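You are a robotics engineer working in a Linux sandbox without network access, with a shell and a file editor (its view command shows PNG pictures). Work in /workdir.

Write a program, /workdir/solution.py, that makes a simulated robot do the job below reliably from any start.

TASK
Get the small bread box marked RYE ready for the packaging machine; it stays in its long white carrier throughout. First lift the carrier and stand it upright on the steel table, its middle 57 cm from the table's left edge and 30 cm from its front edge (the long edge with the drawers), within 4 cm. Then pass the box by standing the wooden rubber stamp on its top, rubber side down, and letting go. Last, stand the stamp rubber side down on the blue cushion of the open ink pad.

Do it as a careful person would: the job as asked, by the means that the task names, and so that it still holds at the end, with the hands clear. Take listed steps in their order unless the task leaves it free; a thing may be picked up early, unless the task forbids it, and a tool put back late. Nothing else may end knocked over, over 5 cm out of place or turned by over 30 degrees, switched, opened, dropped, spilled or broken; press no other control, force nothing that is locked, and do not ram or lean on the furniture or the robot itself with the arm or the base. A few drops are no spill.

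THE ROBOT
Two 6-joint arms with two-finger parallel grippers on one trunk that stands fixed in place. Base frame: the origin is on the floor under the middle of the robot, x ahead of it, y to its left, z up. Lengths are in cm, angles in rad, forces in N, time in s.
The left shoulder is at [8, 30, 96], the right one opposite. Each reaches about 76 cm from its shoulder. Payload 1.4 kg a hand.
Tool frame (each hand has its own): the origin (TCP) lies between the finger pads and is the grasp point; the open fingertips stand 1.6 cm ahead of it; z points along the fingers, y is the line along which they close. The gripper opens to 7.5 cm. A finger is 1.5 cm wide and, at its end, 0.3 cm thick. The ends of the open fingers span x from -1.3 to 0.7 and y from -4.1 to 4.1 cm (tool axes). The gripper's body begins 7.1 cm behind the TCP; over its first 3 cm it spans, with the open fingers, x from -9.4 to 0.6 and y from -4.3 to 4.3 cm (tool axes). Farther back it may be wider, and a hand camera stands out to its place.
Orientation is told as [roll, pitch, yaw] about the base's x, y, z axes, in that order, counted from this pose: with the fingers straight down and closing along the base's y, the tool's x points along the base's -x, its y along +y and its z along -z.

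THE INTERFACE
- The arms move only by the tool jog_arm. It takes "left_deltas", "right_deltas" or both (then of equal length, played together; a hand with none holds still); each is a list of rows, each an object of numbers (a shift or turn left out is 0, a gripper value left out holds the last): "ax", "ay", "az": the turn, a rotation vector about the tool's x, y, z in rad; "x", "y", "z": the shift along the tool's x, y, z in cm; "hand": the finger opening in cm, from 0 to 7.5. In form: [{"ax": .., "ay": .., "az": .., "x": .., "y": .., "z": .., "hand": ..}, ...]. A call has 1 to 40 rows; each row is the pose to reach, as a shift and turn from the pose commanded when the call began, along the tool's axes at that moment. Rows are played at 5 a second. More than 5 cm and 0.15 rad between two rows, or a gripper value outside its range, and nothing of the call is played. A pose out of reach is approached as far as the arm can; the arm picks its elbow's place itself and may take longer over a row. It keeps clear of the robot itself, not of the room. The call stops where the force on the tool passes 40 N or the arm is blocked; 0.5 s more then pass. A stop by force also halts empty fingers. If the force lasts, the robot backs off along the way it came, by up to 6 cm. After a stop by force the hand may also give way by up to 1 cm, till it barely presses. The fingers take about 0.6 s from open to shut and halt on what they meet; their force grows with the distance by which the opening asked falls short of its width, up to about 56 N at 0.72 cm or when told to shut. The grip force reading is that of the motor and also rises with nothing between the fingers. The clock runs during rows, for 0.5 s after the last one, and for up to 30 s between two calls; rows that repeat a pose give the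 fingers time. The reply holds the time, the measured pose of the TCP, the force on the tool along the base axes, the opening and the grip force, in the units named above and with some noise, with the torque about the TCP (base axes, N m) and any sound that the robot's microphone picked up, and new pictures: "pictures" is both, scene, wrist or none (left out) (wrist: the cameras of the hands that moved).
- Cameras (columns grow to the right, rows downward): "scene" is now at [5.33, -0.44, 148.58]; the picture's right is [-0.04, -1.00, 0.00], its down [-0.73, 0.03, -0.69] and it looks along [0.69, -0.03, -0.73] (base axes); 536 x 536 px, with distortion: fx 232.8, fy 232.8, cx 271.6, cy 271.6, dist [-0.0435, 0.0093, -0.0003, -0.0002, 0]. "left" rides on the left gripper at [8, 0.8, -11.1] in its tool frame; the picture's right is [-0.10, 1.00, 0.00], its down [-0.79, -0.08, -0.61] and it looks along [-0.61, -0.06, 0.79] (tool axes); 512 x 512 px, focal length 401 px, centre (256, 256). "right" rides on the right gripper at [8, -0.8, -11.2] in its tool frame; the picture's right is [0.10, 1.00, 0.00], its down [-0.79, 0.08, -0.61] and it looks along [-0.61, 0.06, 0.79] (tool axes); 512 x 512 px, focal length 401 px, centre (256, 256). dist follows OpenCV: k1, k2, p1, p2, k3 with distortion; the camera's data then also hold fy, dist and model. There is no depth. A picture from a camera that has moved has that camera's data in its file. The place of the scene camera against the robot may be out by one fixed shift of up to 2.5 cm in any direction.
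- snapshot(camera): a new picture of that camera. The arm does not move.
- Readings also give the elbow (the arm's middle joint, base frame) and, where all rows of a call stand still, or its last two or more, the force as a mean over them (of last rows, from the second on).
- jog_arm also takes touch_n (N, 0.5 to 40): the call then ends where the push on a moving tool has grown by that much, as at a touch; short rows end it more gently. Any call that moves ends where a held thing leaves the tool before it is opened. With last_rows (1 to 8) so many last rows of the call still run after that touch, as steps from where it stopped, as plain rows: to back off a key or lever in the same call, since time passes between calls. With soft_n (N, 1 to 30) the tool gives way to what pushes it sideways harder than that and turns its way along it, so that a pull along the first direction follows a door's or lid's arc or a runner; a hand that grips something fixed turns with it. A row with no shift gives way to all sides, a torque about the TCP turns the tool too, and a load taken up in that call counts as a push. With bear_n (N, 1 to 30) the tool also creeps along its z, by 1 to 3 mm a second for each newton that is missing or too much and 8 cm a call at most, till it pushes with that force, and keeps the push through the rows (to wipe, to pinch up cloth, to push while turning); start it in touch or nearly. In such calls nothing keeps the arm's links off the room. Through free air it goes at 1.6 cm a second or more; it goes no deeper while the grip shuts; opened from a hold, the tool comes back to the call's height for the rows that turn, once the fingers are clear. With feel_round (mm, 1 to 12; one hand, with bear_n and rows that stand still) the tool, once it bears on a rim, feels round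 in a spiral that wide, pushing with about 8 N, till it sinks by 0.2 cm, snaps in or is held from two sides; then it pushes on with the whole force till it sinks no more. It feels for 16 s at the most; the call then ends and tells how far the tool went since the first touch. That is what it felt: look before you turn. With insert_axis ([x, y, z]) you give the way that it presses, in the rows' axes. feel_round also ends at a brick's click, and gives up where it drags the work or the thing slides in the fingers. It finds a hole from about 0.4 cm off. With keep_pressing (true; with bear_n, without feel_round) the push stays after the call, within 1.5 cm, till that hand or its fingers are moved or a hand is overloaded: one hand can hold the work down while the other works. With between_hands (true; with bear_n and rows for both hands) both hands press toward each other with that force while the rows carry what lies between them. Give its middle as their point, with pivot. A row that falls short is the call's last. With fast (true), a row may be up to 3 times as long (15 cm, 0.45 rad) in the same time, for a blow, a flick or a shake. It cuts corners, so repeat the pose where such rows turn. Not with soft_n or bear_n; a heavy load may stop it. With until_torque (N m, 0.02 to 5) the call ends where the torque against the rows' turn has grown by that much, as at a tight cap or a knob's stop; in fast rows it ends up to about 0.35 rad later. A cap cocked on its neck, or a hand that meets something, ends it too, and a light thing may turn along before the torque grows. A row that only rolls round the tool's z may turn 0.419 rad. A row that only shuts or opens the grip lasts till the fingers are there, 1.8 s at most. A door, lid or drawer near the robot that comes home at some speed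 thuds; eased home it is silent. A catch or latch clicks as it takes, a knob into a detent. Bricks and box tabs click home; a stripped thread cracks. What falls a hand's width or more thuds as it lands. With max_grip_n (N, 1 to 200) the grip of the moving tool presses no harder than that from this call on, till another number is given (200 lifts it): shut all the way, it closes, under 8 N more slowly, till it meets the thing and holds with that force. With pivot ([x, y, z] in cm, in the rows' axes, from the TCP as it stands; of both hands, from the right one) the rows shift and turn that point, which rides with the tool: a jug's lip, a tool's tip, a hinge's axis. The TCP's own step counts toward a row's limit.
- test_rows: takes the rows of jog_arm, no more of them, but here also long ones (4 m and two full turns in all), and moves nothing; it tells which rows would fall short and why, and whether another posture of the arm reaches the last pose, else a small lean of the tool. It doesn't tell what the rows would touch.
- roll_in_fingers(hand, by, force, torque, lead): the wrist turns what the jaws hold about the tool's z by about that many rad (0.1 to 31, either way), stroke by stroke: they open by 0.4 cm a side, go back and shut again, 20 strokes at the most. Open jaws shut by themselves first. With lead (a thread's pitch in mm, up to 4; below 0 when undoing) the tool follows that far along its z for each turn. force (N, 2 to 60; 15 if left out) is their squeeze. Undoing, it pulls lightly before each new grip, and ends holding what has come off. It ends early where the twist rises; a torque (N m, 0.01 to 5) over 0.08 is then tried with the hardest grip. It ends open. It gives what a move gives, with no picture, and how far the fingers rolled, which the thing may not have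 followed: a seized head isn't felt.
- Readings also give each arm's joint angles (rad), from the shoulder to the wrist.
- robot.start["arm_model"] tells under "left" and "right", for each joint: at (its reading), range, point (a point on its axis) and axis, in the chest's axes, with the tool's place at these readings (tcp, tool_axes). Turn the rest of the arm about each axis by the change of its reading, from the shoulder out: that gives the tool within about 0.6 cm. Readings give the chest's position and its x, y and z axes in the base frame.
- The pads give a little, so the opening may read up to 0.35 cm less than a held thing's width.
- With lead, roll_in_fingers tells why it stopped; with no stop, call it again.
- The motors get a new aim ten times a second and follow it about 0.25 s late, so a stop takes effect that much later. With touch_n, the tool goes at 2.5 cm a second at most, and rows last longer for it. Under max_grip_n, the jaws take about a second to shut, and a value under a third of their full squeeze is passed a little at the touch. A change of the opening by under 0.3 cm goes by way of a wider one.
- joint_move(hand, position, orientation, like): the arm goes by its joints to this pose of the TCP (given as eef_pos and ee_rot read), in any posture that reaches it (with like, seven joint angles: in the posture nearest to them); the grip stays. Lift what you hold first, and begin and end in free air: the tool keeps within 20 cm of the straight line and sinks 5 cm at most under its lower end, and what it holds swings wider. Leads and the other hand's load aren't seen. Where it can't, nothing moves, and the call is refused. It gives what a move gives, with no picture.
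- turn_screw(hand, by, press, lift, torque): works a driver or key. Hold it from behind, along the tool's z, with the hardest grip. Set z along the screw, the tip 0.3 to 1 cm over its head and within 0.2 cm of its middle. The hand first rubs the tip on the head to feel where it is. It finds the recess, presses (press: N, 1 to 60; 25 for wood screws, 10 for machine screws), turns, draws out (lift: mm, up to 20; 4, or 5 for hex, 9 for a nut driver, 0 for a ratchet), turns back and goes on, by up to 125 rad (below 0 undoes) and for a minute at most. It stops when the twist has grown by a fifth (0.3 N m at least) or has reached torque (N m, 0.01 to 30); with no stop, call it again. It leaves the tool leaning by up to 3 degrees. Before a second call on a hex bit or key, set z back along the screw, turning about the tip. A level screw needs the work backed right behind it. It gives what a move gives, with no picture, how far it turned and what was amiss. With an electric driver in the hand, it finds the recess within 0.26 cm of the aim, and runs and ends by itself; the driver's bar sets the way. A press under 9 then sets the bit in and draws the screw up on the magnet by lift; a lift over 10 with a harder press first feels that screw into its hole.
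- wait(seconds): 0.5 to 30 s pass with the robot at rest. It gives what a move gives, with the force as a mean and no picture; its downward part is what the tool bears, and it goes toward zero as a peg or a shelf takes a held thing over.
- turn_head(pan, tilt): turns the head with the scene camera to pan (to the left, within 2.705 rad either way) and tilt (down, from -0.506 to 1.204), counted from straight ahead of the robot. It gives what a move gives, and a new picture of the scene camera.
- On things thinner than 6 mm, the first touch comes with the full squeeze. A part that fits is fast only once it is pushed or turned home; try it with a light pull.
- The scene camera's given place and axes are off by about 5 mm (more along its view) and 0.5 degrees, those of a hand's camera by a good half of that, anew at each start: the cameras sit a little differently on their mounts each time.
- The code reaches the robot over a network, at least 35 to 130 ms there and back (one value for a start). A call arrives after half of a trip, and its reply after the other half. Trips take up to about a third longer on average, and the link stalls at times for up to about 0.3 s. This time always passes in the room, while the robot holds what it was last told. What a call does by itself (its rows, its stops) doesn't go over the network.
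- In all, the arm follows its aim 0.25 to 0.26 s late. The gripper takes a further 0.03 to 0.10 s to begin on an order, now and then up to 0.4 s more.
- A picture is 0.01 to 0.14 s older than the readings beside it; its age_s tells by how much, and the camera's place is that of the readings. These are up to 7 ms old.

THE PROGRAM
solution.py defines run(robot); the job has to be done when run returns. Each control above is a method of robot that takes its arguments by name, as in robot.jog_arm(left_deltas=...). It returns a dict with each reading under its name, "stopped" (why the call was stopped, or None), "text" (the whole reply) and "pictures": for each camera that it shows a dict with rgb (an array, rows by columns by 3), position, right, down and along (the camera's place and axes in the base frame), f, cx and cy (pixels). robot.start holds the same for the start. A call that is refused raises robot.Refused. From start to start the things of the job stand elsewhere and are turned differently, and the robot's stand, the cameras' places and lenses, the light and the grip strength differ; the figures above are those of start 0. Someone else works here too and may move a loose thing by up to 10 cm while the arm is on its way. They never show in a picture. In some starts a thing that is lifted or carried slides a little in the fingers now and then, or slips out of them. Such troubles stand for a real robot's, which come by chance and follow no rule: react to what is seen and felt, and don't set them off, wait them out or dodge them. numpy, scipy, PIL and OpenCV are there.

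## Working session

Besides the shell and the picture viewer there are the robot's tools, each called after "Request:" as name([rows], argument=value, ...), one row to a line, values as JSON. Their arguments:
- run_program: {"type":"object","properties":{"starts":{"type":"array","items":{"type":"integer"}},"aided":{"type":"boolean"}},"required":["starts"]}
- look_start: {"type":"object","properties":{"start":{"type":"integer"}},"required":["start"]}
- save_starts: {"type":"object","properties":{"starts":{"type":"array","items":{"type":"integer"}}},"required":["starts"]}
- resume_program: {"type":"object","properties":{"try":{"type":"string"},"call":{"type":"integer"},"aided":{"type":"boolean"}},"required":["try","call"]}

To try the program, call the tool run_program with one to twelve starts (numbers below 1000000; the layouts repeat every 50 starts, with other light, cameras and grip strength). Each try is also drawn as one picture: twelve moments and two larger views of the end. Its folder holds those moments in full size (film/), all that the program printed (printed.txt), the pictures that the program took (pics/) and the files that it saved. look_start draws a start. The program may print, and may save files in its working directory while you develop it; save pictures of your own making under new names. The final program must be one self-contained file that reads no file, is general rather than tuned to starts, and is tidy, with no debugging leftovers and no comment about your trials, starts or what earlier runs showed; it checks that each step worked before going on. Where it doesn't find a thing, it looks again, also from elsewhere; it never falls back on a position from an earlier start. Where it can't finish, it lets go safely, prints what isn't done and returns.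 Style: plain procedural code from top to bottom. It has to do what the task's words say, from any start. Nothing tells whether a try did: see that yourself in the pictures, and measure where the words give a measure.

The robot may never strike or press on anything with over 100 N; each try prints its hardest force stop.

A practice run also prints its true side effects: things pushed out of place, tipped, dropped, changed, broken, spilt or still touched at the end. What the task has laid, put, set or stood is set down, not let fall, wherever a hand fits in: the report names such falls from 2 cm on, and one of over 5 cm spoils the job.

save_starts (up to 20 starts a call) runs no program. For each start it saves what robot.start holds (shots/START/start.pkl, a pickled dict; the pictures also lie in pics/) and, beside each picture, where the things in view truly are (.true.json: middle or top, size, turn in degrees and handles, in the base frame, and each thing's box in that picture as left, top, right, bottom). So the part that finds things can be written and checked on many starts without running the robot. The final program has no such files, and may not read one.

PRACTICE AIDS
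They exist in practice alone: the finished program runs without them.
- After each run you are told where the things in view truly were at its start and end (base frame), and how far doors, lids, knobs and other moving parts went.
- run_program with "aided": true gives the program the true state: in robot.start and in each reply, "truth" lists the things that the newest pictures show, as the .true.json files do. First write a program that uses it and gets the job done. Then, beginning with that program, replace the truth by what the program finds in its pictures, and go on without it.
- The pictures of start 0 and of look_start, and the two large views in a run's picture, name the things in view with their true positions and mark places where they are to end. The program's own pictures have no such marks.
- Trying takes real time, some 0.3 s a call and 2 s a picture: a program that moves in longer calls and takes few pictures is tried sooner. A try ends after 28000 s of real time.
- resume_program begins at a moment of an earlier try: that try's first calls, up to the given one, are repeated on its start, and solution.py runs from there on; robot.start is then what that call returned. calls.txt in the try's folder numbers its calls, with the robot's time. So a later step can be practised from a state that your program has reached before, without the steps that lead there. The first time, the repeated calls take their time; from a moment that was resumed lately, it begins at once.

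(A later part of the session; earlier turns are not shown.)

Request:
run_program(starts=[18,19,20,21,22,23,24,25], aided=true)

```text
start 18: the program ran to its end; ended at 230 s after 127 calls; force stops 0; side effects: none; picture: runs/017_start18/film.png
truly, at the start (base frame, cm): walled loaf carrier middle [54.5, -13.9, 92.9], turned 0.0 degrees; buffer table top [80.0, -24.0, 86.0], turned -90.0 degrees; rubber stamp middle [47.0, 24.4, 89.9], turned -53.0 degrees; small rye bread box middle [55.0, -13.8, 92.0], turned -90.0 degrees; ink pad top [63.0, 31.8, 87.4], turned -93.0 degrees; ink pad middle [66.6, 31.6, 86.8], turned -93.0 degrees; tool drawer middle [57.5, 11.0, 74.3], slid to 0.0 (shut 0.0, open 36.0); supply drawer middle [57.5, -59.0, 74.3], slid to 0.0 (shut 0.0, open 36.0)
truly, at the end (base frame, cm): walled loaf carrier middle [70.7, -9.2, 92.9], turned 1.0 degrees; buffer table top [80.0, -24.0, 86.0], turned -90.0 degrees; rubber stamp middle [62.2, 31.8, 91.3], turned -93.0 degrees; small rye bread box middle [71.1, -9.0, 92.0], turned -89.0 degrees; ink pad top [63.0, 31.8, 87.4], turned -93.0 degrees
truly, parts that move: tool drawer slides from 0 (shut) to 360 (open) mm: 0 at the start, 0 to 0 on the way, 0 at the end; supply drawer slides from 0 (shut) to 360 (open) mm: 0 at the start, 0 to 0 on the way, 0 at the end; feed pusher slides from 0 (shut) to 1280 (open) mm: 0 at the start, 0 to 0 on the way, 0 at the end
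Done.

start 19: the program ran to its end; ended at 296 s after 131 calls; force stops 0; side effects: none; picture: runs/017_start19/film.png
truly, at the start (base frame, cm): walled loaf carrier middle [51.9, -20.1, 92.9], turned 0.0 degrees; buffer table top [85.0, -34.0, 86.0], turned -90.0 degrees; rubber stamp middle [50.4, 15.5, 89.9], turned -56.0 degrees; small rye bread box middle [52.4, -20.0, 92.0], turned -90.0 degrees; ink pad top [59.8, 11.0, 87.4], turned -90.0 degrees; ink pad middle [63.4, 11.0, 86.8], turned -90.0 degrees; tool drawer middle [62.5, 1.0, 74.3], slid to 0.0 (shut 0.0, open 36.0); small white bread box middle [79.4, 21.0, 91.5], turned -92.0 degrees
truly, at the end (base frame, cm): walled loaf carrier middle [74.0, -18.8, 92.9], turned 4.0 degrees; buffer table top [85.0, -34.0, 86.0], turned -90.0 degrees; rubber stamp middle [50.4, 15.5, 89.9], turned -56.0 degrees; small rye bread box middle [74.4, -18.6, 92.0], turned -85.0 degrees; ink pad top [59.8, 11.0, 87.4], turned -90.0 degrees
truly, parts that move: tool drawer slides from 0 (shut) to 360 (open) mm: 0 at the start, 0 to 0 on the way, 0 at the end; supply drawer slides from 0 (shut) to 360 (open) mm: 0 at the start, 0 to 0 on the way, 0 at the end; feed pusher slides from 0 (shut) to 1280 (open) mm: 0 at the start, 0 to 0 on the way, 0 at the end
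Not done: passing the box; standing the stamp on the ink pad

start 20: the program ran to its end; ended at 199 s after 114 calls; force stops 0; side effects: none; picture: runs/017_start20/film.png
truly, at the start (base frame, cm): walled loaf carrier middle [49.5, -0.8, 92.9], turned 0.0 degrees; buffer table top [75.0, -19.0, 86.0], turned -90.0 degrees; rubber stamp middle [45.6, 28.6, 89.9], turned 54.0 degrees; small rye bread box middle [50.0, -0.7, 92.0], turned -90.0 degrees; ink pad middle [57.7, 38.9, 86.8], turned 23.0 degrees; tool drawer middle [52.5, 16.0, 74.3], slid to 0.0 (shut 0.0, open 36.0); supply drawer middle [52.5, -54.0, 74.3], slid to 0.0 (shut 0.0, open 36.0); bread block middle [75.0, -40.0, 91.9]; small white bread box middle [77.0, 40.3, 91.5], turned -92.0 degrees
truly, at the end (base frame, cm): walled loaf carrier middle [66.1, -3.9, 92.9], turned 2.0 degrees; buffer table top [75.0, -19.0, 86.0], turned -90.0 degrees; rubber stamp middle [57.7, 36.3, 91.3], turned 21.0 degrees; small rye bread box middle [66.5, -3.7, 92.0], turned -88.0 degrees; ink pad top [59.1, 35.6, 87.4], turned 23.0 degrees; ink pad middle [57.7, 38.9, 86.8], turned 23.0 degrees; supply drawer middle [52.5, -54.0, 74.3], slid to 0.0 (shut 0.0, open 36.0)
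truly, parts that move: tool drawer slides from 0 (shut) to 360 (open) mm: 0 at the start, 0 to 0 on the way, 0 at the end; supply drawer slides from 0 (shut) to 360 (open) mm: 0 at the start, 0 to 0 on the way, 0 at the end; feed pusher slides from 0 (shut) to 1280 (open) mm: 0 at the start, 0 to 0 on the way, 0 at the end
Done.

start 21: the program ran to its end; ended at 787 s after 412 calls; force stops 0; side effects: stamp tipped; picture: runs/017_start21/film.png
truly, at the start (base frame, cm): walled loaf carrier middle [41.7, -10.1, 92.9], turned 0.0 degrees; buffer table top [75.0, -24.0, 86.0], turned -90.0 degrees; rubber stamp middle [40.0, 23.4, 89.9], turned -44.0 degrees; small rye bread box middle [42.2, -10.0, 92.0], turned -90.0 degrees; ink pad top [63.7, 16.5, 87.4], turned 86.0 degrees; ink pad middle [60.1, 16.7, 86.8], turned 86.0 degrees; small white bread box middle [69.2, 31.0, 91.5], turned -92.0 degrees; tool drawer middle [52.5, 11.0, 74.3], slid to 0.0 (shut 0.0, open 36.0); supply drawer middle [52.5, -59.0, 74.3], slid to 0.0 (shut 0.0, open 36.0); bread block middle [75.0, -45.0, 91.9]; writing pad middle [75.0, -65.0, 86.4], turned -94.0 degrees
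truly, at the end (base frame, cm): walled loaf carrier middle [65.7, -10.6, 92.9], turned -1.0 degrees; buffer table top [75.0, -24.0, 86.0], turned -90.0 degrees; rubber stamp middle [42.7, -17.9, 88.2], turned -162.0 degrees; small rye bread box middle [66.2, -10.4, 92.0], turned -91.0 degrees; ink pad top [63.7, 16.5, 87.4], turned 86.0 degrees; supply drawer middle [52.5, -59.0, 74.3], slid to 0.0 (shut 0.0, open 36.0)
truly, parts that move: tool drawer slides from 0 (shut) to 360 (open) mm: 0 at the start, 0 to 0 on the way, 0 at the end; supply drawer slides from 0 (shut) to 360 (open) mm: 0 at the start, 0 to 0 on the way, 0 at the end; feed pusher slides from 0 (shut) to 1280 (open) mm: 0 at the start, 0 to 0 on the way, 0 at the end
Not done: standing the stamp on the ink pad

start 22: the program ran to its end; ended at 189 s after 115 calls; force stops 0; side effects: none; picture: runs/017_start22/film.png
truly, at the start (base frame, cm): walled loaf carrier middle [44.5, -2.7, 92.9], turned 0.0 degrees; buffer table top [70.0, -24.0, 86.0], turned -90.0 degrees; rubber stamp middle [35.9, 21.9, 89.9], turned 161.0 degrees; small rye bread box middle [45.0, -2.6, 92.0], turned -90.0 degrees; ink pad top [59.4, 22.3, 87.4], turned -165.0 degrees; ink pad middle [60.3, 18.8, 86.8], turned -165.0 degrees; tool drawer middle [47.5, 11.0, 74.3], slid to 0.0 (shut 0.0, open 36.0); supply drawer middle [47.5, -59.0, 74.3], slid to 0.0 (shut 0.0, open 36.0); small white bread box middle [72.0, 38.4, 91.5], turned -92.0 degrees; bread block middle [70.0, -45.0, 91.9]
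truly, at the end (base frame, cm): walled loaf carrier middle [61.0, -9.5, 92.9], turned 1.0 degrees; buffer table top [70.0, -24.0, 86.0], turned -90.0 degrees; rubber stamp middle [58.3, 22.9, 91.3], turned -167.0 degrees; small rye bread box middle [61.5, -9.3, 92.0], turned -89.0 degrees; ink pad top [59.4, 22.3, 87.4], turned -165.0 degrees; supply drawer middle [47.5, -59.0, 74.3], slid to 0.0 (shut 0.0, open 36.0)
truly, parts that move: tool drawer slides from 0 (shut) to 360 (open) mm: 0 at the start, 0 to 0 on the way, 0 at the end; supply drawer slides from 0 (shut) to 360 (open) mm: 0 at the start, 0 to 0 on the way, 0 at the end; feed pusher slides from 0 (shut) to 1280 (open) mm: 0 at the start, 0 to 0 on the way, 0 at the end
Done.

start 23: the program ran to its end; ended at 163 s after 94 calls; force stops 0; side effects: none; picture: runs/017_start23/film.png
truly, at the start (base frame, cm): walled loaf carrier middle [44.5, -10.4, 92.9], turned 0.0 degrees; buffer table top [70.0, -29.0, 86.0], turned -90.0 degrees; rubber stamp middle [37.2, 20.0, 89.9], turned -153.0 degrees; small rye bread box middle [45.0, -10.3, 92.0], turned -90.0 degrees; ink pad top [52.5, 20.9, 87.4], turned -33.0 degrees; ink pad middle [54.5, 23.9, 86.8], turned -33.0 degrees; supply drawer middle [47.5, -64.0, 74.3], slid to 0.0 (shut 0.0, open 36.0); tool drawer middle [47.5, 6.0, 74.3], slid to 0.0 (shut 0.0, open 36.0); small white bread box middle [72.0, 30.7, 91.5], turned -92.0 degrees; bread block middle [70.0, -50.0, 91.9]; writing pad middle [70.0, -70.0, 86.4], turned -94.0 degrees
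truly, at the end (base frame, cm): walled loaf carrier middle [61.0, -14.2, 92.9], turned 0.0 degrees; buffer table top [70.0, -29.0, 86.0], turned -90.0 degrees; rubber stamp middle [51.8, 19.5, 91.3], turned 146.0 degrees; small rye bread box middle [61.5, -14.0, 92.0], turned -90.0 degrees; ink pad top [52.5, 20.9, 87.4], turned -33.0 degrees; supply drawer middle [47.5, -64.0, 74.3], slid to 0.0 (shut 0.0, open 36.0); ink pad middle [54.5, 23.9, 86.8], turned -33.0 degrees
truly, parts that move: supply drawer slides from 0 (shut) to 360 (open) mm: 0 at the start, 0 to 0 on the way, 0 at the end; tool drawer slides from 0 (shut) to 360 (open) mm: 0 at the start, 0 to 0 on the way, 0 at the end; feed pusher slides from 0 (shut) to 1280 (open) mm: 0 at the start, 0 to 0 on the way, 0 at the end
Done.

start 24: the program ran to its end; ended at 267 s after 160 calls; force stops 0; side effects: none; picture: runs/017_start24/film.png
truly, at the start (base frame, cm): walled loaf carrier middle [49.5, -1.1, 92.9], turned 0.0 degrees; buffer table top [75.0, -24.0, 86.0], turned -90.0 degrees; small rye bread box middle [50.0, -1.0, 92.0], turned -90.0 degrees; ink pad top [60.9, 31.0, 87.4], turned 26.0 degrees; ink pad middle [59.3, 34.3, 86.8], turned 26.0 degrees; tool drawer middle [52.5, 11.0, 74.3], slid to 0.0 (shut 0.0, open 36.0); supply drawer middle [52.5, -59.0, 74.3], slid to 0.0 (shut 0.0, open 36.0); bread block middle [75.0, -45.0, 91.9]
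truly, at the end (base frame, cm): walled loaf carrier middle [65.9, -10.1, 92.9], turned 1.0 degrees; buffer table top [75.0, -24.0, 86.0], turned -90.0 degrees; rubber stamp middle [59.4, 31.0, 91.3], turned -156.0 degrees; small rye bread box middle [66.4, -10.0, 92.0], turned -89.0 degrees; ink pad top [60.9, 31.0, 87.4], turned 26.0 degrees; ink pad middle [59.3, 34.3, 86.8], turned 26.0 degrees; supply drawer middle [52.5, -59.0, 74.3], slid to 0.0 (shut 0.0, open 36.0)
truly, parts that move: tool drawer slides from 0 (shut) to 360 (open) mm: 0 at the start, 0 to 0 on the way, 0 at the end; supply drawer slides from 0 (shut) to 360 (open) mm: 0 at the start, 0 to 0 on the way, 0 at the end; feed pusher slides from 0 (shut) to 1280 (open) mm: 0 at the start, 0 to 0 on the way, 0 at the end
Done.

start 25: the program ran to its end; ended at 163 s after 97 calls; force stops 0; side effects: none; picture: runs/017_start25/film.png
truly, at the start (base frame, cm): walled loaf carrier middle [43.7, -10.1, 92.9], turned 0.0 degrees; buffer table top [75.0, -24.0, 86.0], turned -90.0 degrees; rubber stamp middle [39.2, 14.2, 89.9], turned -129.0 degrees; small rye bread box middle [44.2, -10.0, 92.0], turned -90.0 degrees; ink pad top [51.6, 21.0, 87.4], turned -90.0 degrees; ink pad middle [55.2, 21.0, 86.8], turned -90.0 degrees; tool drawer middle [52.5, 11.0, 74.3], slid to 0.0 (shut 0.0, open 36.0); supply drawer middle [52.5, -59.0, 74.3], slid to 0.0 (shut 0.0, open 36.0); small white bread box middle [71.2, 31.0, 91.5], turned -92.0 degrees; bread block middle [75.0, -45.0, 91.9]; writing pad middle [75.0, -65.0, 86.4], turned -94.0 degrees
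truly, at the end (base frame, cm): walled loaf carrier middle [65.8, -10.6, 92.9], turned 0.0 degrees; buffer table top [75.0, -24.0, 86.0], turned -90.0 degrees; rubber stamp middle [51.0, 19.8, 91.3], turned -92.0 degrees; small rye bread box middle [66.3, -10.5, 92.0], turned -90.0 degrees; ink pad top [51.6, 21.0, 87.4], turned -90.0 degrees; ink pad middle [55.2, 21.0, 86.8], turned -90.0 degrees; supply drawer middle [52.5, -59.0, 74.3], slid to 0.0 (shut 0.0, open 36.0)
truly, parts that move: tool drawer slides from 0 (shut) to 360 (open) mm: 0 at the start, 0 to 0 on the way, 0 at the end; supply drawer slides from 0 (shut) to 360 (open) mm: 0 at the start, 0 to 0 on the way, 0 at the end; feed pusher slides from 0 (shut) to 1280 (open) mm: 0 at the start, 0 to 0 on the way, 0 at the end
Done.
```

```bash
cd /workdir; grep -nE ">>|TEXT" runs/017_start19/log.txt | grep -v ">> carry (" | cut -c1-230 | sed 's/boxes: ([^)]*)//' | head -24; echo;  grep -nE ">>|TEXT" runs/017_start21/log.txt | grep -vE ">> carry \(|survey" | cut -c1-130 | head -70
```

```text
14:>> survey {carrier: <52.4 -19.8 86.0 y-0 t0>, lid: <52.9 -19.3 97.5 y-0 t0>, cushion: <60.4 11.5 87.4 y89 t0>, , stamp: <49.5 15.3 87.6 y110 t90>}
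20:>> carrier by hands {left: <51.8 -20.1 84.0 y-5 t8>, right: <52.0 -20.4 86.1 y-0 t1>}
21:>> carry plan (<74.5 -18.7 86.0 y4 t0>, {left: <-3.0 19.0 11.7 y180 t105>, right: <-1.9 -18.6 11.5 y180 t110>})
101:>> survey {carrier: <73.5 -18.4 86.0 y4 t0>, lid: <74.1 -18.0 97.5 y5 t0>, cushion: <59.9 11.0 87.4 y89 t0>, }
107:>> carrier by hands {left: <72.0 -19.4 83.4 y0 t6>, right: <73.3 -18.3 86.2 y5 t1>}
108:>> carry plan (<74.1 -19.4 86.0 y4 t0>, {left: <-3.0 19.0 11.7 y180 t105>, right: <-1.9 -18.6 11.5 y180 t110>})
131:   TEXT stopped in row 6 (right hand): the arm was blocked; the commanded pose is now the measured one
151:>> survey {carrier: <72.6 -19.5 86.0 y4 t0>, lid: <73.2 -19.1 97.5 y3 t0>, cushion: <59.1 10.6 87.4 y89 t0>, }
157:>> carrier by hands {left: <72.2 -20.1 83.5 y-0 t7>, right: <73.2 -19.0 86.2 y4 t1>}
158:>> carry plan (<74.2 -19.4 86.0 y4 t0>, {left: <-3.0 19.0 11.7 y180 t105>, right: <-1.9 -18.6 11.5 y180 t110>})
208:>> survey {carrier: <73.4 -19.5 86.0 y4 t0>, lid: <74.1 -19.1 97.5 y4 t0>, cushion: <59.2 10.5 87.4 y89 t0>, }
209:>> righting plan None
211:>> survey {carrier: <73.4 -19.5 86.0 y4 t0>, lid: <74.1 -19.1 97.5 y5 t0>, cushion: <59.2 10.5 87.4 y89 t0>, , stamp: <79.2 27.4 86.0 y21 t0>}
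215:>> survey {carrier: <73.4 -19.5 86.0 y4 t0>, lid: <74.1 -19.1 97.5 y5 t0>, cushion: <59.2 10.5 87.4 y89 t0>, , stamp: <82.8 -52.8 86.0 y144 t0>}
217:>> survey {carrier: <73.4 -19.4 86.0 y4 t0>, lid: <74.1 -19.1 97.5 y5 t0>, cushion: <59.2 10.5 87.4 y89 t0>, , stamp: <93.1 -53.3 86.0 y151 t0>}
222:>> survey {carrier: <73.4 -19.5 86.0 y4 t0>, lid: <74.1 -19.1 97.5 y4 t0>, cushion: <59.2 10.6 87.4 y89 t0>, }
223:>> stamp plan (right, lid, [72.73, -19.31, 97.5], 14, 0, 20, 16.04)
226:>> lid close <74.5 -18.8 86.4 y5 t1>
229:>> stamp first (<72.0 -18.5 99.5 y69 t95>, 0.55)
232:>> survey {carrier: <73.4 -19.4 86.0 y4 t0>, lid: <74.0 -19.1 97.5 y3 t0>, cushion: <59.2 10.5 87.4 y89 t0>, }
233:>> righting plan None
238:>> survey {carrier: <73.4 -19.5 86.0 y4 t0>, lid: <73.9 -19.1 97.5 y3 t0>, cushion: <59.3 10.5 87.4 y89 t0>, }
239:>> stamp plan (right, lid, [72.56, -19.35, 97.5], 22, 50, 10, 13.61)
242:>> lid close <74.5 -18.9 86.6 y4 t1>

21:>> carrier by hands {left: <41.7 -10.7 86.4 y1 t5>, right: <42.2 -10.4 86.0 y-1 t1>}
22:>> carry plan (<66.2 -10.4 86.0 y-1 t0>, {left: <-1.7 19.0 9.7 y180 t125>, right: <-1.9 -18.6 10.7 y180 t120>})
101:>> stamp plan (right, lid, [65.24, -11.17, 97.5], 30, 70, 10, 12.73)
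104:>> lid close <66.0 -10.7 85.9 y-1 t1>
107:>> stamp first (<40.4 24.2 85.9 y134 t1>, 0.92)
110:>> stamp near (<40.0 24.3 86.2 y135 t1>, 0.93)
113:>> stamp near (<39.9 24.3 86.3 y135 t2>, 0.91)
119:>> stamp held (<39.6 23.9 87.2 y135 t1>, 0.87)
123:>> stamp held (<64.6 -10.4 100.4 y74 t0>, 0.84)
125:>> target now (None, <66.6 -10.7 97.5 y-2 t0>)
132:>> lowered None
139:>> stamp put (<65.2 -10.4 97.6 y75 t1>, 0.90)
143:>> stamp plan (right, table, [42.17, -18.16, 86.0], 30, 20, 10, 7.50)
146:>> stamp first (<65.5 -10.4 97.0 y74 t1>, 0.88)
149:>> stamp near (<65.1 -10.2 97.3 y74 t1>, 0.85)
152:>> stamp near (<65.2 -9.9 97.3 y76 t2>, 0.83)
157:>> stamp held (<65.0 -10.0 99.7 y76 t2>, 0.80)
161:>> stamp held (<42.1 -18.1 88.7 y66 t1>, 0.83)
170:>> lowered None
176:>> stamp put (<42.7 -18.3 85.9 y66 t2>, 0.88)
177:>> stamp plan (left, cushion, [64.2, 16.1, 87.4], 35, -40, -20, 3.74)
181:>> cushion close <63.3 16.3 88.7 y87 t4>
184:>> stamp first (<42.3 -20.2 87.7 y68 t4>, 0.92)
187:>> stamp near (<42.1 -19.7 87.5 y67 t5>, 0.87)
190:>> stamp near (<42.1 -19.6 87.4 y67 t5>, 0.81)
196:>> stamp held (<42.0 -19.1 89.1 y68 t4>, 0.80)
198:   TEXT stopped in row 9 (left hand): the held thing left the tool; the commanded pose is now the measured one
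207:>> righting plan (9.07, right, table, [39.3, -19.1, 89.43], 92.00, -103.10, 92.00, 18.12)
210:>> stamp first (<43.1 -18.6 87.8 y80 t116>, 0.82)
213:>> stamp near (<43.2 -18.2 88.5 y80 t114>, 0.74)
219:>> stamp near (<43.2 -18.0 88.6 y81 t107>, 0.78)
228:>> stamp held (<43.0 -17.7 90.7 y92 t113>, 0.69)
232:>> stamp held (<39.9 -19.4 92.2 y-137 t109>, 0.70)
241:>> lowered None
250:>> righting plan (9.17, right, table, [39.3, -19.1, 89.43], 85.00, 30.98, 85.00, 18.12)
253:>> stamp first (<40.7 -18.8 86.6 y-144 t107>, 0.81)
256:>> stamp near (<40.0 -18.8 87.7 y-145 t107>, 0.79)
264:>> righting plan (10.71, right, table, [39.3, -19.1, 89.43], 92.00, 30.98, 92.00, 18.12)
267:>> stamp first (<40.6 -18.9 87.8 y-144 t120>, 0.80)
270:>> stamp near (<40.1 -18.7 89.0 y-145 t118>, 0.73)
276:>> stamp near (<40.2 -18.7 89.1 y-144 t109>, 0.81)
282:>> stamp near (<40.2 -18.7 89.2 y-144 t110>, 0.79)
291:>> stamp held (<40.2 -18.8 92.2 y-140 t115>, 0.70)
295:>> stamp held (<39.7 -18.7 91.5 y-161 t108>, 0.76)
304:>> lowered None
312:>> righting plan (9.15, right, table, [39.3, -19.1, 89.43], 92.00, 19.13, 92.00, 18.12)
315:>> stamp first (<39.8 -19.0 87.8 y-155 t120>, 0.82)
318:>> stamp near (<39.2 -18.8 89.0 y-156 t116>, 0.75)
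324:>> stamp near (<39.3 -18.7 89.1 y-155 t110>, 0.81)
333:>> stamp held (<39.1 -18.8 91.4 y-158 t117>, 0.71)
337:>> stamp held (<39.6 -18.8 92.3 y-160 t111>, 0.78)
345:>> lowered None
354:>> righting plan (9.15, right, table, [39.3, -19.1, 89.43], 92.00, 16.09, 92.00, 18.12)
357:>> stamp first (<39.7 -19.1 87.8 y-158 t119>, 0.79)
360:>> stamp near (<39.1 -18.9 89.0 y-159 t116>, 0.75)
366:>> stamp near (<39.2 -18.7 89.1 y-158 t109>, 0.81)
375:>> stamp held (<39.3 -18.8 91.5 y-159 t110>, 0.79)
379:>> stamp held (<39.6 -18.9 92.4 y-162 t110>, 0.78)
388:>> lowered None
396:>> righting plan (9.15, right, table, [39.3, -19.1, 89.43], 92.00, 16.76, 92.00, 18.12)
399:>> stamp first (<39.4 -19.1 86.5 y-157 t106>, 0.72)
402:>> stamp near (<39.2 -18.8 89.0 y-158 t109>, 0.82)
405:>> stamp near (<39.1 -18.7 89.2 y-158 t109>, 0.79)
414:>> stamp held (<38.7 -18.8 89.8 y-119 t92>, 0.69)
418:>> stamp held (<39.5 -18.9 92.6 y-138 t95>, 0.69)
427:>> lowered None
436:>> righting plan (9.20, right, table, [39.3, -19.1, 89.43], 85.00, 18.78, 85.00, 18.12)
439:>> stamp first (<41.8 -18.4 88.0 y-157 t120>, 0.84)
442:>> stamp near (<40.9 -18.3 87.8 y-157 t107>, 0.81)
450:>> righting plan (10.91, right, table, [39.3, -19.1, 89.43], 72.00, 18.78, 72.00, 18.12)
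```

```bash
cd /workdir; sed -n '192,206p;220,249p' runs/017_start21/log.txt | cut -c1-150; echo; sed -n 14,150p runs/017_start19/log.txt | grep -vE "snapshot|>> carry \(" | cut -c1-110 | awk 'NR<14 || NR>38' | head -70
```

```text
      = rubber stamp [42.2, -18.0, 89.9] y-114.0 t0
#104 l [42.5, -19.2, 95.1] dip 36 hd -40 q 1.18 Fz -2 w 2.86 t 167
      = rubber stamp [42.0, -17.7, 91.5] y-114.0 t2
#105 snapshot ['left']
>> stamp held (<42.0 -19.1 89.1 y68 t4>, 0.80)
#106 l [49.4, -8.4, 102.3] dip 35 hd -34 q 1.22 Fz 3 w 0.00 t 170
   TEXT stopped in row 9 (left hand): the held thing left the tool; the commanded pose is now the measured one
      = rubber stamp [42.4, -21.8, 88.2] y80.0 t108
#107 l [49.3, -8.5, 102.2] dip 35 hd -34 q 1.23 Fz 2 w 0.00 t 171
#108 l [49.2, -8.5, 102.2] dip 35 hd -34 q 1.23 Fz 1 w 7.50 t 173
#109 l [47.0, -6.7, 107.6] dip 37 hd -34 q 1.09 Fz -3 w 7.50 t 174
#110 l [27.8, 47.8, 109.6] dip 36 hd 25 q 2.00 Fz -3 w 7.50 t 179
#111 joint_move ['left', [28.0, 48.0, 110.0], [2.7755575615628914e-17, -0.9599310885968811, 0.43633231299858233], [-0.833, -0.545, 0.0, 1.997, 0.784, 
#112 turn_head [0.08, 0.87]
>> survey {carrier: <66.1 -11.1 86.0 y-1 t0>, lid: <66.6 -10.7 97.5 y-2 t0>, cushion: <64.2 16.1 87.4 y85 t0>, boxes: (<70.1 30.7 86.0 y-2 t0>, <75.0 
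#122 r [42.5, -23.5, 87.3] dip 87 hd -103 q 1.83 Fz 13 w 7.44 t 206
#123 r [42.4, -23.6, 87.2] dip 86 hd -103 q 1.84 Fz 18 w 7.46 t 208
#124 r [42.4, -23.5, 87.4] dip 86 hd -103 q 1.84 Fz 3 w 7.44 t 209
#125 r [42.5, -23.4, 87.4] dip 86 hd -103 q 1.84 Fz 3 w 2.98 t 211
      = rubber stamp [42.7, -21.7, 88.2] y83.0 t109
#126 r [42.2, -23.5, 89.3] dip 86 hd -103 q 1.78 Fz -3 w 2.98 t 213
      = rubber stamp [42.5, -21.7, 90.2] y86.0 t108
#127 snapshot ['right']
>> stamp held (<43.0 -17.7 90.7 y92 t113>, 0.69)
#128 r [45.0, -16.7, 91.4] dip 89 hd 17 q 0.99 Fz 2 w 2.94 t 220
      = rubber stamp [43.3, -17.8, 91.7] y-147.0 t102
#129 snapshot ['right']
>> stamp held (<39.9 -19.4 92.2 y-137 t109>, 0.70)
#130 r [44.7, -16.2, 90.8] dip 88 hd 18 q 1.01 Fz -0 w 2.94 t 221
      = rubber stamp [43.0, -17.3, 91.2] y-146.0 t102
#131 r [44.4, -16.3, 89.4] dip 88 hd 18 q 1.07 Fz 1 w 2.94 t 223
      = rubber stamp [42.8, -17.4, 89.8] y-147.0 t103
#132 r [44.5, -16.3, 88.6] dip 88 hd 18 q 1.10 Fz 1 w 2.94 t 224
      = rubber stamp [42.9, -17.4, 89.0] y-147.0 t102
#133 r [44.6, -16.2, 88.1] dip 89 hd 18 q 1.12 Fz 4 w 2.94 t 226
      = rubber stamp [42.9, -17.3, 88.5] y-147.0 t103
>> lowered None
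#134 r [44.6, -16.2, 88.2] dip 89 hd 18 q 1.11 Fz -1 w 2.94 t 227
      = rubber stamp [43.0, -17.3, 88.6] y-147.0 t103
#135 r [44.7, -16.3, 88.2] dip 89 hd 18 q 1.11 Fz 0 w 7.50 t 229
      = rubber stamp [43.4, -17.2, 88.2] y-150.0 t108
#136 r [41.7, -17.2, 94.2] dip 88 hd 18 q 1.11 Fz -2 w 7.50 t 231
#137 r [28.2, -47.6, 109.8] dip 35 hd -25 q 1.99 Fz 0 w 7.50 t 234
#138 turn_head [0.08, 0.87]
>> survey {carrier: <66.1 -11.1 86.0 y-1 t0>, lid: <66.6 -10.8 97.5 y-2 t0>, cushion: <64.2 16.1 87.4 y85 t0>, boxes: (<70.1 30.7 86.0 y-2 t0>, <76.0 

>> survey {carrier: <52.4 -19.8 86.0 y-0 t0>, lid: <52.9 -19.3 97.5 y-0 t0>, cushion: <60.4 11.5 87.4 y89 t0>,
#7 l [38.5, -6.5, 101.4] dip 42 hd 0 q 1.21 Fz -4 w 7.50 t 21
#7 r [38.3, -32.3, 101.4] dip 43 hd -0 q 2.16 Fz 3 w 7.50 t 21
>> carrier by hands {left: <51.8 -20.1 84.0 y-5 t8>, right: <52.0 -20.4 86.1 y-0 t1>}
>> carry plan (<74.5 -18.7 86.0 y4 t0>, {left: <-3.0 19.0 11.7 y180 t105>, right: <-1.9 -18.6 11.5 y180 t110>}
#11 l [49.9, -0.8, 98.8] dip 19 hd -5 q 1.77 Fz -0 w 7.50 t 25
#11 r [49.7, -39.0, 100.3] dip 20 hd 0 q 2.26 Fz -0 w 7.50 t 25
      = bread block [85.0, -55.0, 91.9] yNone tNone
#12 l [50.3, -1.1, 95.7] dip 18 hd -5 q 1.83 Fz 2 w 7.50 t 27
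#12 r [50.1, -39.2, 97.4] dip 19 hd 0 q 2.33 Fz 2 w 7.50 t 27
#13 l [50.4, -0.9, 95.8] dip 18 hd -4 q 1.83 Fz 2 w 0.82 t 29
#13 r [50.1, -39.0, 97.4] dip 19 hd 0 q 2.33 Fz 2 w 0.80 t 29
      = walled loaf carrier [52.0, -20.4, 92.9] y0.0 t0
      = walled loaf carrier [72.8, -18.2, 95.9] y5.0 t1
      = walled loaf carrier [72.7, -18.2, 95.9] y5.0 t1
#40 l [70.6, 0.9, 99.1] dip 17 hd -0 q 0.41 Fz -4 w 0.76 t 48
#40 r [73.0, -36.8, 99.5] dip 19 hd 5 q 1.10 Fz -5 w 0.80 t 48
      = walled loaf carrier [73.0, -18.1, 94.5] y5.0 t1
#43 l [70.4, 1.0, 97.0] dip 17 hd 0 q 0.62 Fz 0 w 0.76 t 53
#43 r [73.1, -36.8, 97.6] dip 18 hd 4 q 1.16 Fz 4 w 0.80 t 53
      = walled loaf carrier [73.3, -18.2, 92.9] y5.0 t0
#44 l [70.4, 1.0, 97.0] dip 17 hd -0 q 0.62 Fz -2 w 0.76 t 54
#44 r [73.1, -36.8, 97.6] dip 18 hd 4 q 1.16 Fz -0 w 0.80 t 54
#45 l [70.3, 1.0, 97.1] dip 17 hd -0 q 0.63 Fz -0 w 7.46 t 57
#45 r [73.1, -36.7, 97.6] dip 18 hd 4 q 1.16 Fz -1 w 7.50 t 57
#46 l [58.5, 1.0, 103.6] dip 18 hd -0 q 1.33 Fz 0 w 7.46 t 60
#46 r [61.2, -37.6, 104.0] dip 19 hd 4 q 1.69 Fz 1 w 7.50 t 60
#47 l [28.0, 47.9, 109.7] dip 35 hd 25 q 2.00 Fz -4 w 7.46 t 64
#47 r [28.0, -48.1, 109.5] dip 35 hd -25 q 2.00 Fz -1 w 7.50 t 64
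#48 turn_head [0.08, 0.87]
>> survey {carrier: <73.5 -18.4 86.0 y4 t0>, lid: <74.1 -18.0 97.5 y5 t0>, cushion: <59.9 11.0 87.4 y89 t0>, b
#49 l [52.6, -2.2, 101.4] dip 42 hd 5 q 0.69 Fz -5 w 7.46 t 74
#49 r [60.3, -32.3, 101.3] dip 43 hd 4 q 1.26 Fz -2 w 7.50 t 74
>> carrier by hands {left: <72.0 -19.4 83.4 y0 t6>, right: <73.3 -18.3 86.2 y5 t1>}
>> carry plan (<74.1 -19.4 86.0 y4 t0>, {left: <-3.0 19.0 11.7 y180 t105>, right: <-1.9 -18.6 11.5 y180 t110>}
#53 l [65.9, -0.6, 100.9] dip 17 hd -0 q 0.89 Fz 2 w 7.46 t 83
#53 r [69.8, -37.5, 102.6] dip 19 hd 5 q 1.23 Fz -3 w 7.50 t 83
#54 l [68.9, -0.7, 98.8] dip 16 hd 0 q 0.67 Fz -0 w 7.46 t 85
#54 r [72.8, -37.3, 101.3] dip 18 hd 5 q 1.06 Fz -3 w 7.50 t 85
#55 l [69.0, -0.5, 98.2] dip 16 hd 0 q 0.70 Fz 0 w 7.46 t 86
#55 r [72.9, -36.9, 101.2] dip 18 hd 5 q 1.06 Fz 2 w 7.50 t 86
#56 r [72.9, -37.0, 100.8] dip 18 hd 5 q 1.07 Fz 2 w 7.50 t 88
#57 l [69.2, -0.6, 95.9] dip 15 hd 0 q 0.81 Fz 3 w 7.46 t 90
#57 r [73.1, -37.0, 97.5] dip 18 hd 5 q 1.17 Fz 3 w 7.50 t 90
#58 l [69.6, 0.3, 96.1] dip 14 hd 1 q 0.82 Fz 2 w 0.82 t 92
#58 r [73.2, -37.1, 97.5] dip 17 hd 4 q 1.18 Fz 2 w 0.80 t 92
      = walled loaf carrier [73.5, -18.6, 92.9] y4.0 t0
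#61 l [69.7, 0.2, 97.0] dip 15 hd 0 q 0.75 Fz -7 w 0.78 t 94
#61 r [73.3, -37.2, 98.6] dip 18 hd 4 q 1.14 Fz -9 w 0.80 t 94
      = walled loaf carrier [73.4, -18.8, 93.4] y4.0 t1
#64 l [69.1, 0.4, 96.9] dip 19 hd -0 q 0.66 Fz -1 w 0.78 t 96
#64 r [72.7, -37.3, 98.1] dip 22 hd 4 q 1.08 Fz -2 w 0.78 t 96
   TEXT stopped in row 6 (right hand): the arm was blocked; the commanded pose is now the measured one
      = walled loaf carrier [72.7, -18.8, 93.3] y4.0 t3
#65 l [69.3, 0.3, 96.7] dip 17 hd -0 q 0.69 Fz 1 w 0.78 t 98
#65 r [72.9, -37.3, 97.9] dip 21 hd 4 q 1.10 Fz 1 w 0.80 t 98
      = walled loaf carrier [73.0, -18.9, 93.1] y4.0 t2
#66 l [69.5, 0.2, 96.5] dip 17 hd -0 q 0.70 Fz -1 w 0.78 t 99
#66 r [73.0, -37.4, 97.8] dip 20 hd 4 q 1.11 Fz -1 w 0.80 t 99
      = walled loaf carrier [73.2, -18.9, 93.0] y4.0 t1
#67 l [69.6, 0.2, 96.6] dip 17 hd -0 q 0.69 Fz -0 w 0.78 t 100
#67 r [73.0, -37.4, 97.9] dip 20 hd 4 q 1.10 Fz -2 w 0.80 t 100
#68 l [70.1, -0.0, 97.8] dip 14 hd 0 q 0.68 Fz -1 w 7.50 t 102
#68 r [73.7, -37.4, 99.4] dip 17 hd 4 q 1.09 Fz -1 w 7.50 t 102
      = walled loaf carrier [73.2, -18.9, 92.9] y4.0 t0
#69 l [58.3, -0.1, 104.5] dip 14 hd 0 q 1.35 Fz 1 w 7.50 t 106
#69 r [61.7, -38.1, 106.3] dip 17 hd 4 q 1.63 Fz 2 w 7.50 t 106
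#70 l [27.8, 48.0, 109.5] dip 34 hd 26 q 2.03 Fz -4 w 7.50 t 110
#70 r [27.9, -48.2, 109.5] dip 34 hd -25 q 2.02 Fz -5 w 7.50 t 110
#71 joint_move ['left', [28.0, 48.0, 110.0], [2.7755575615628914e-17, -0.9599310885968811, 0.43633231299858233
```

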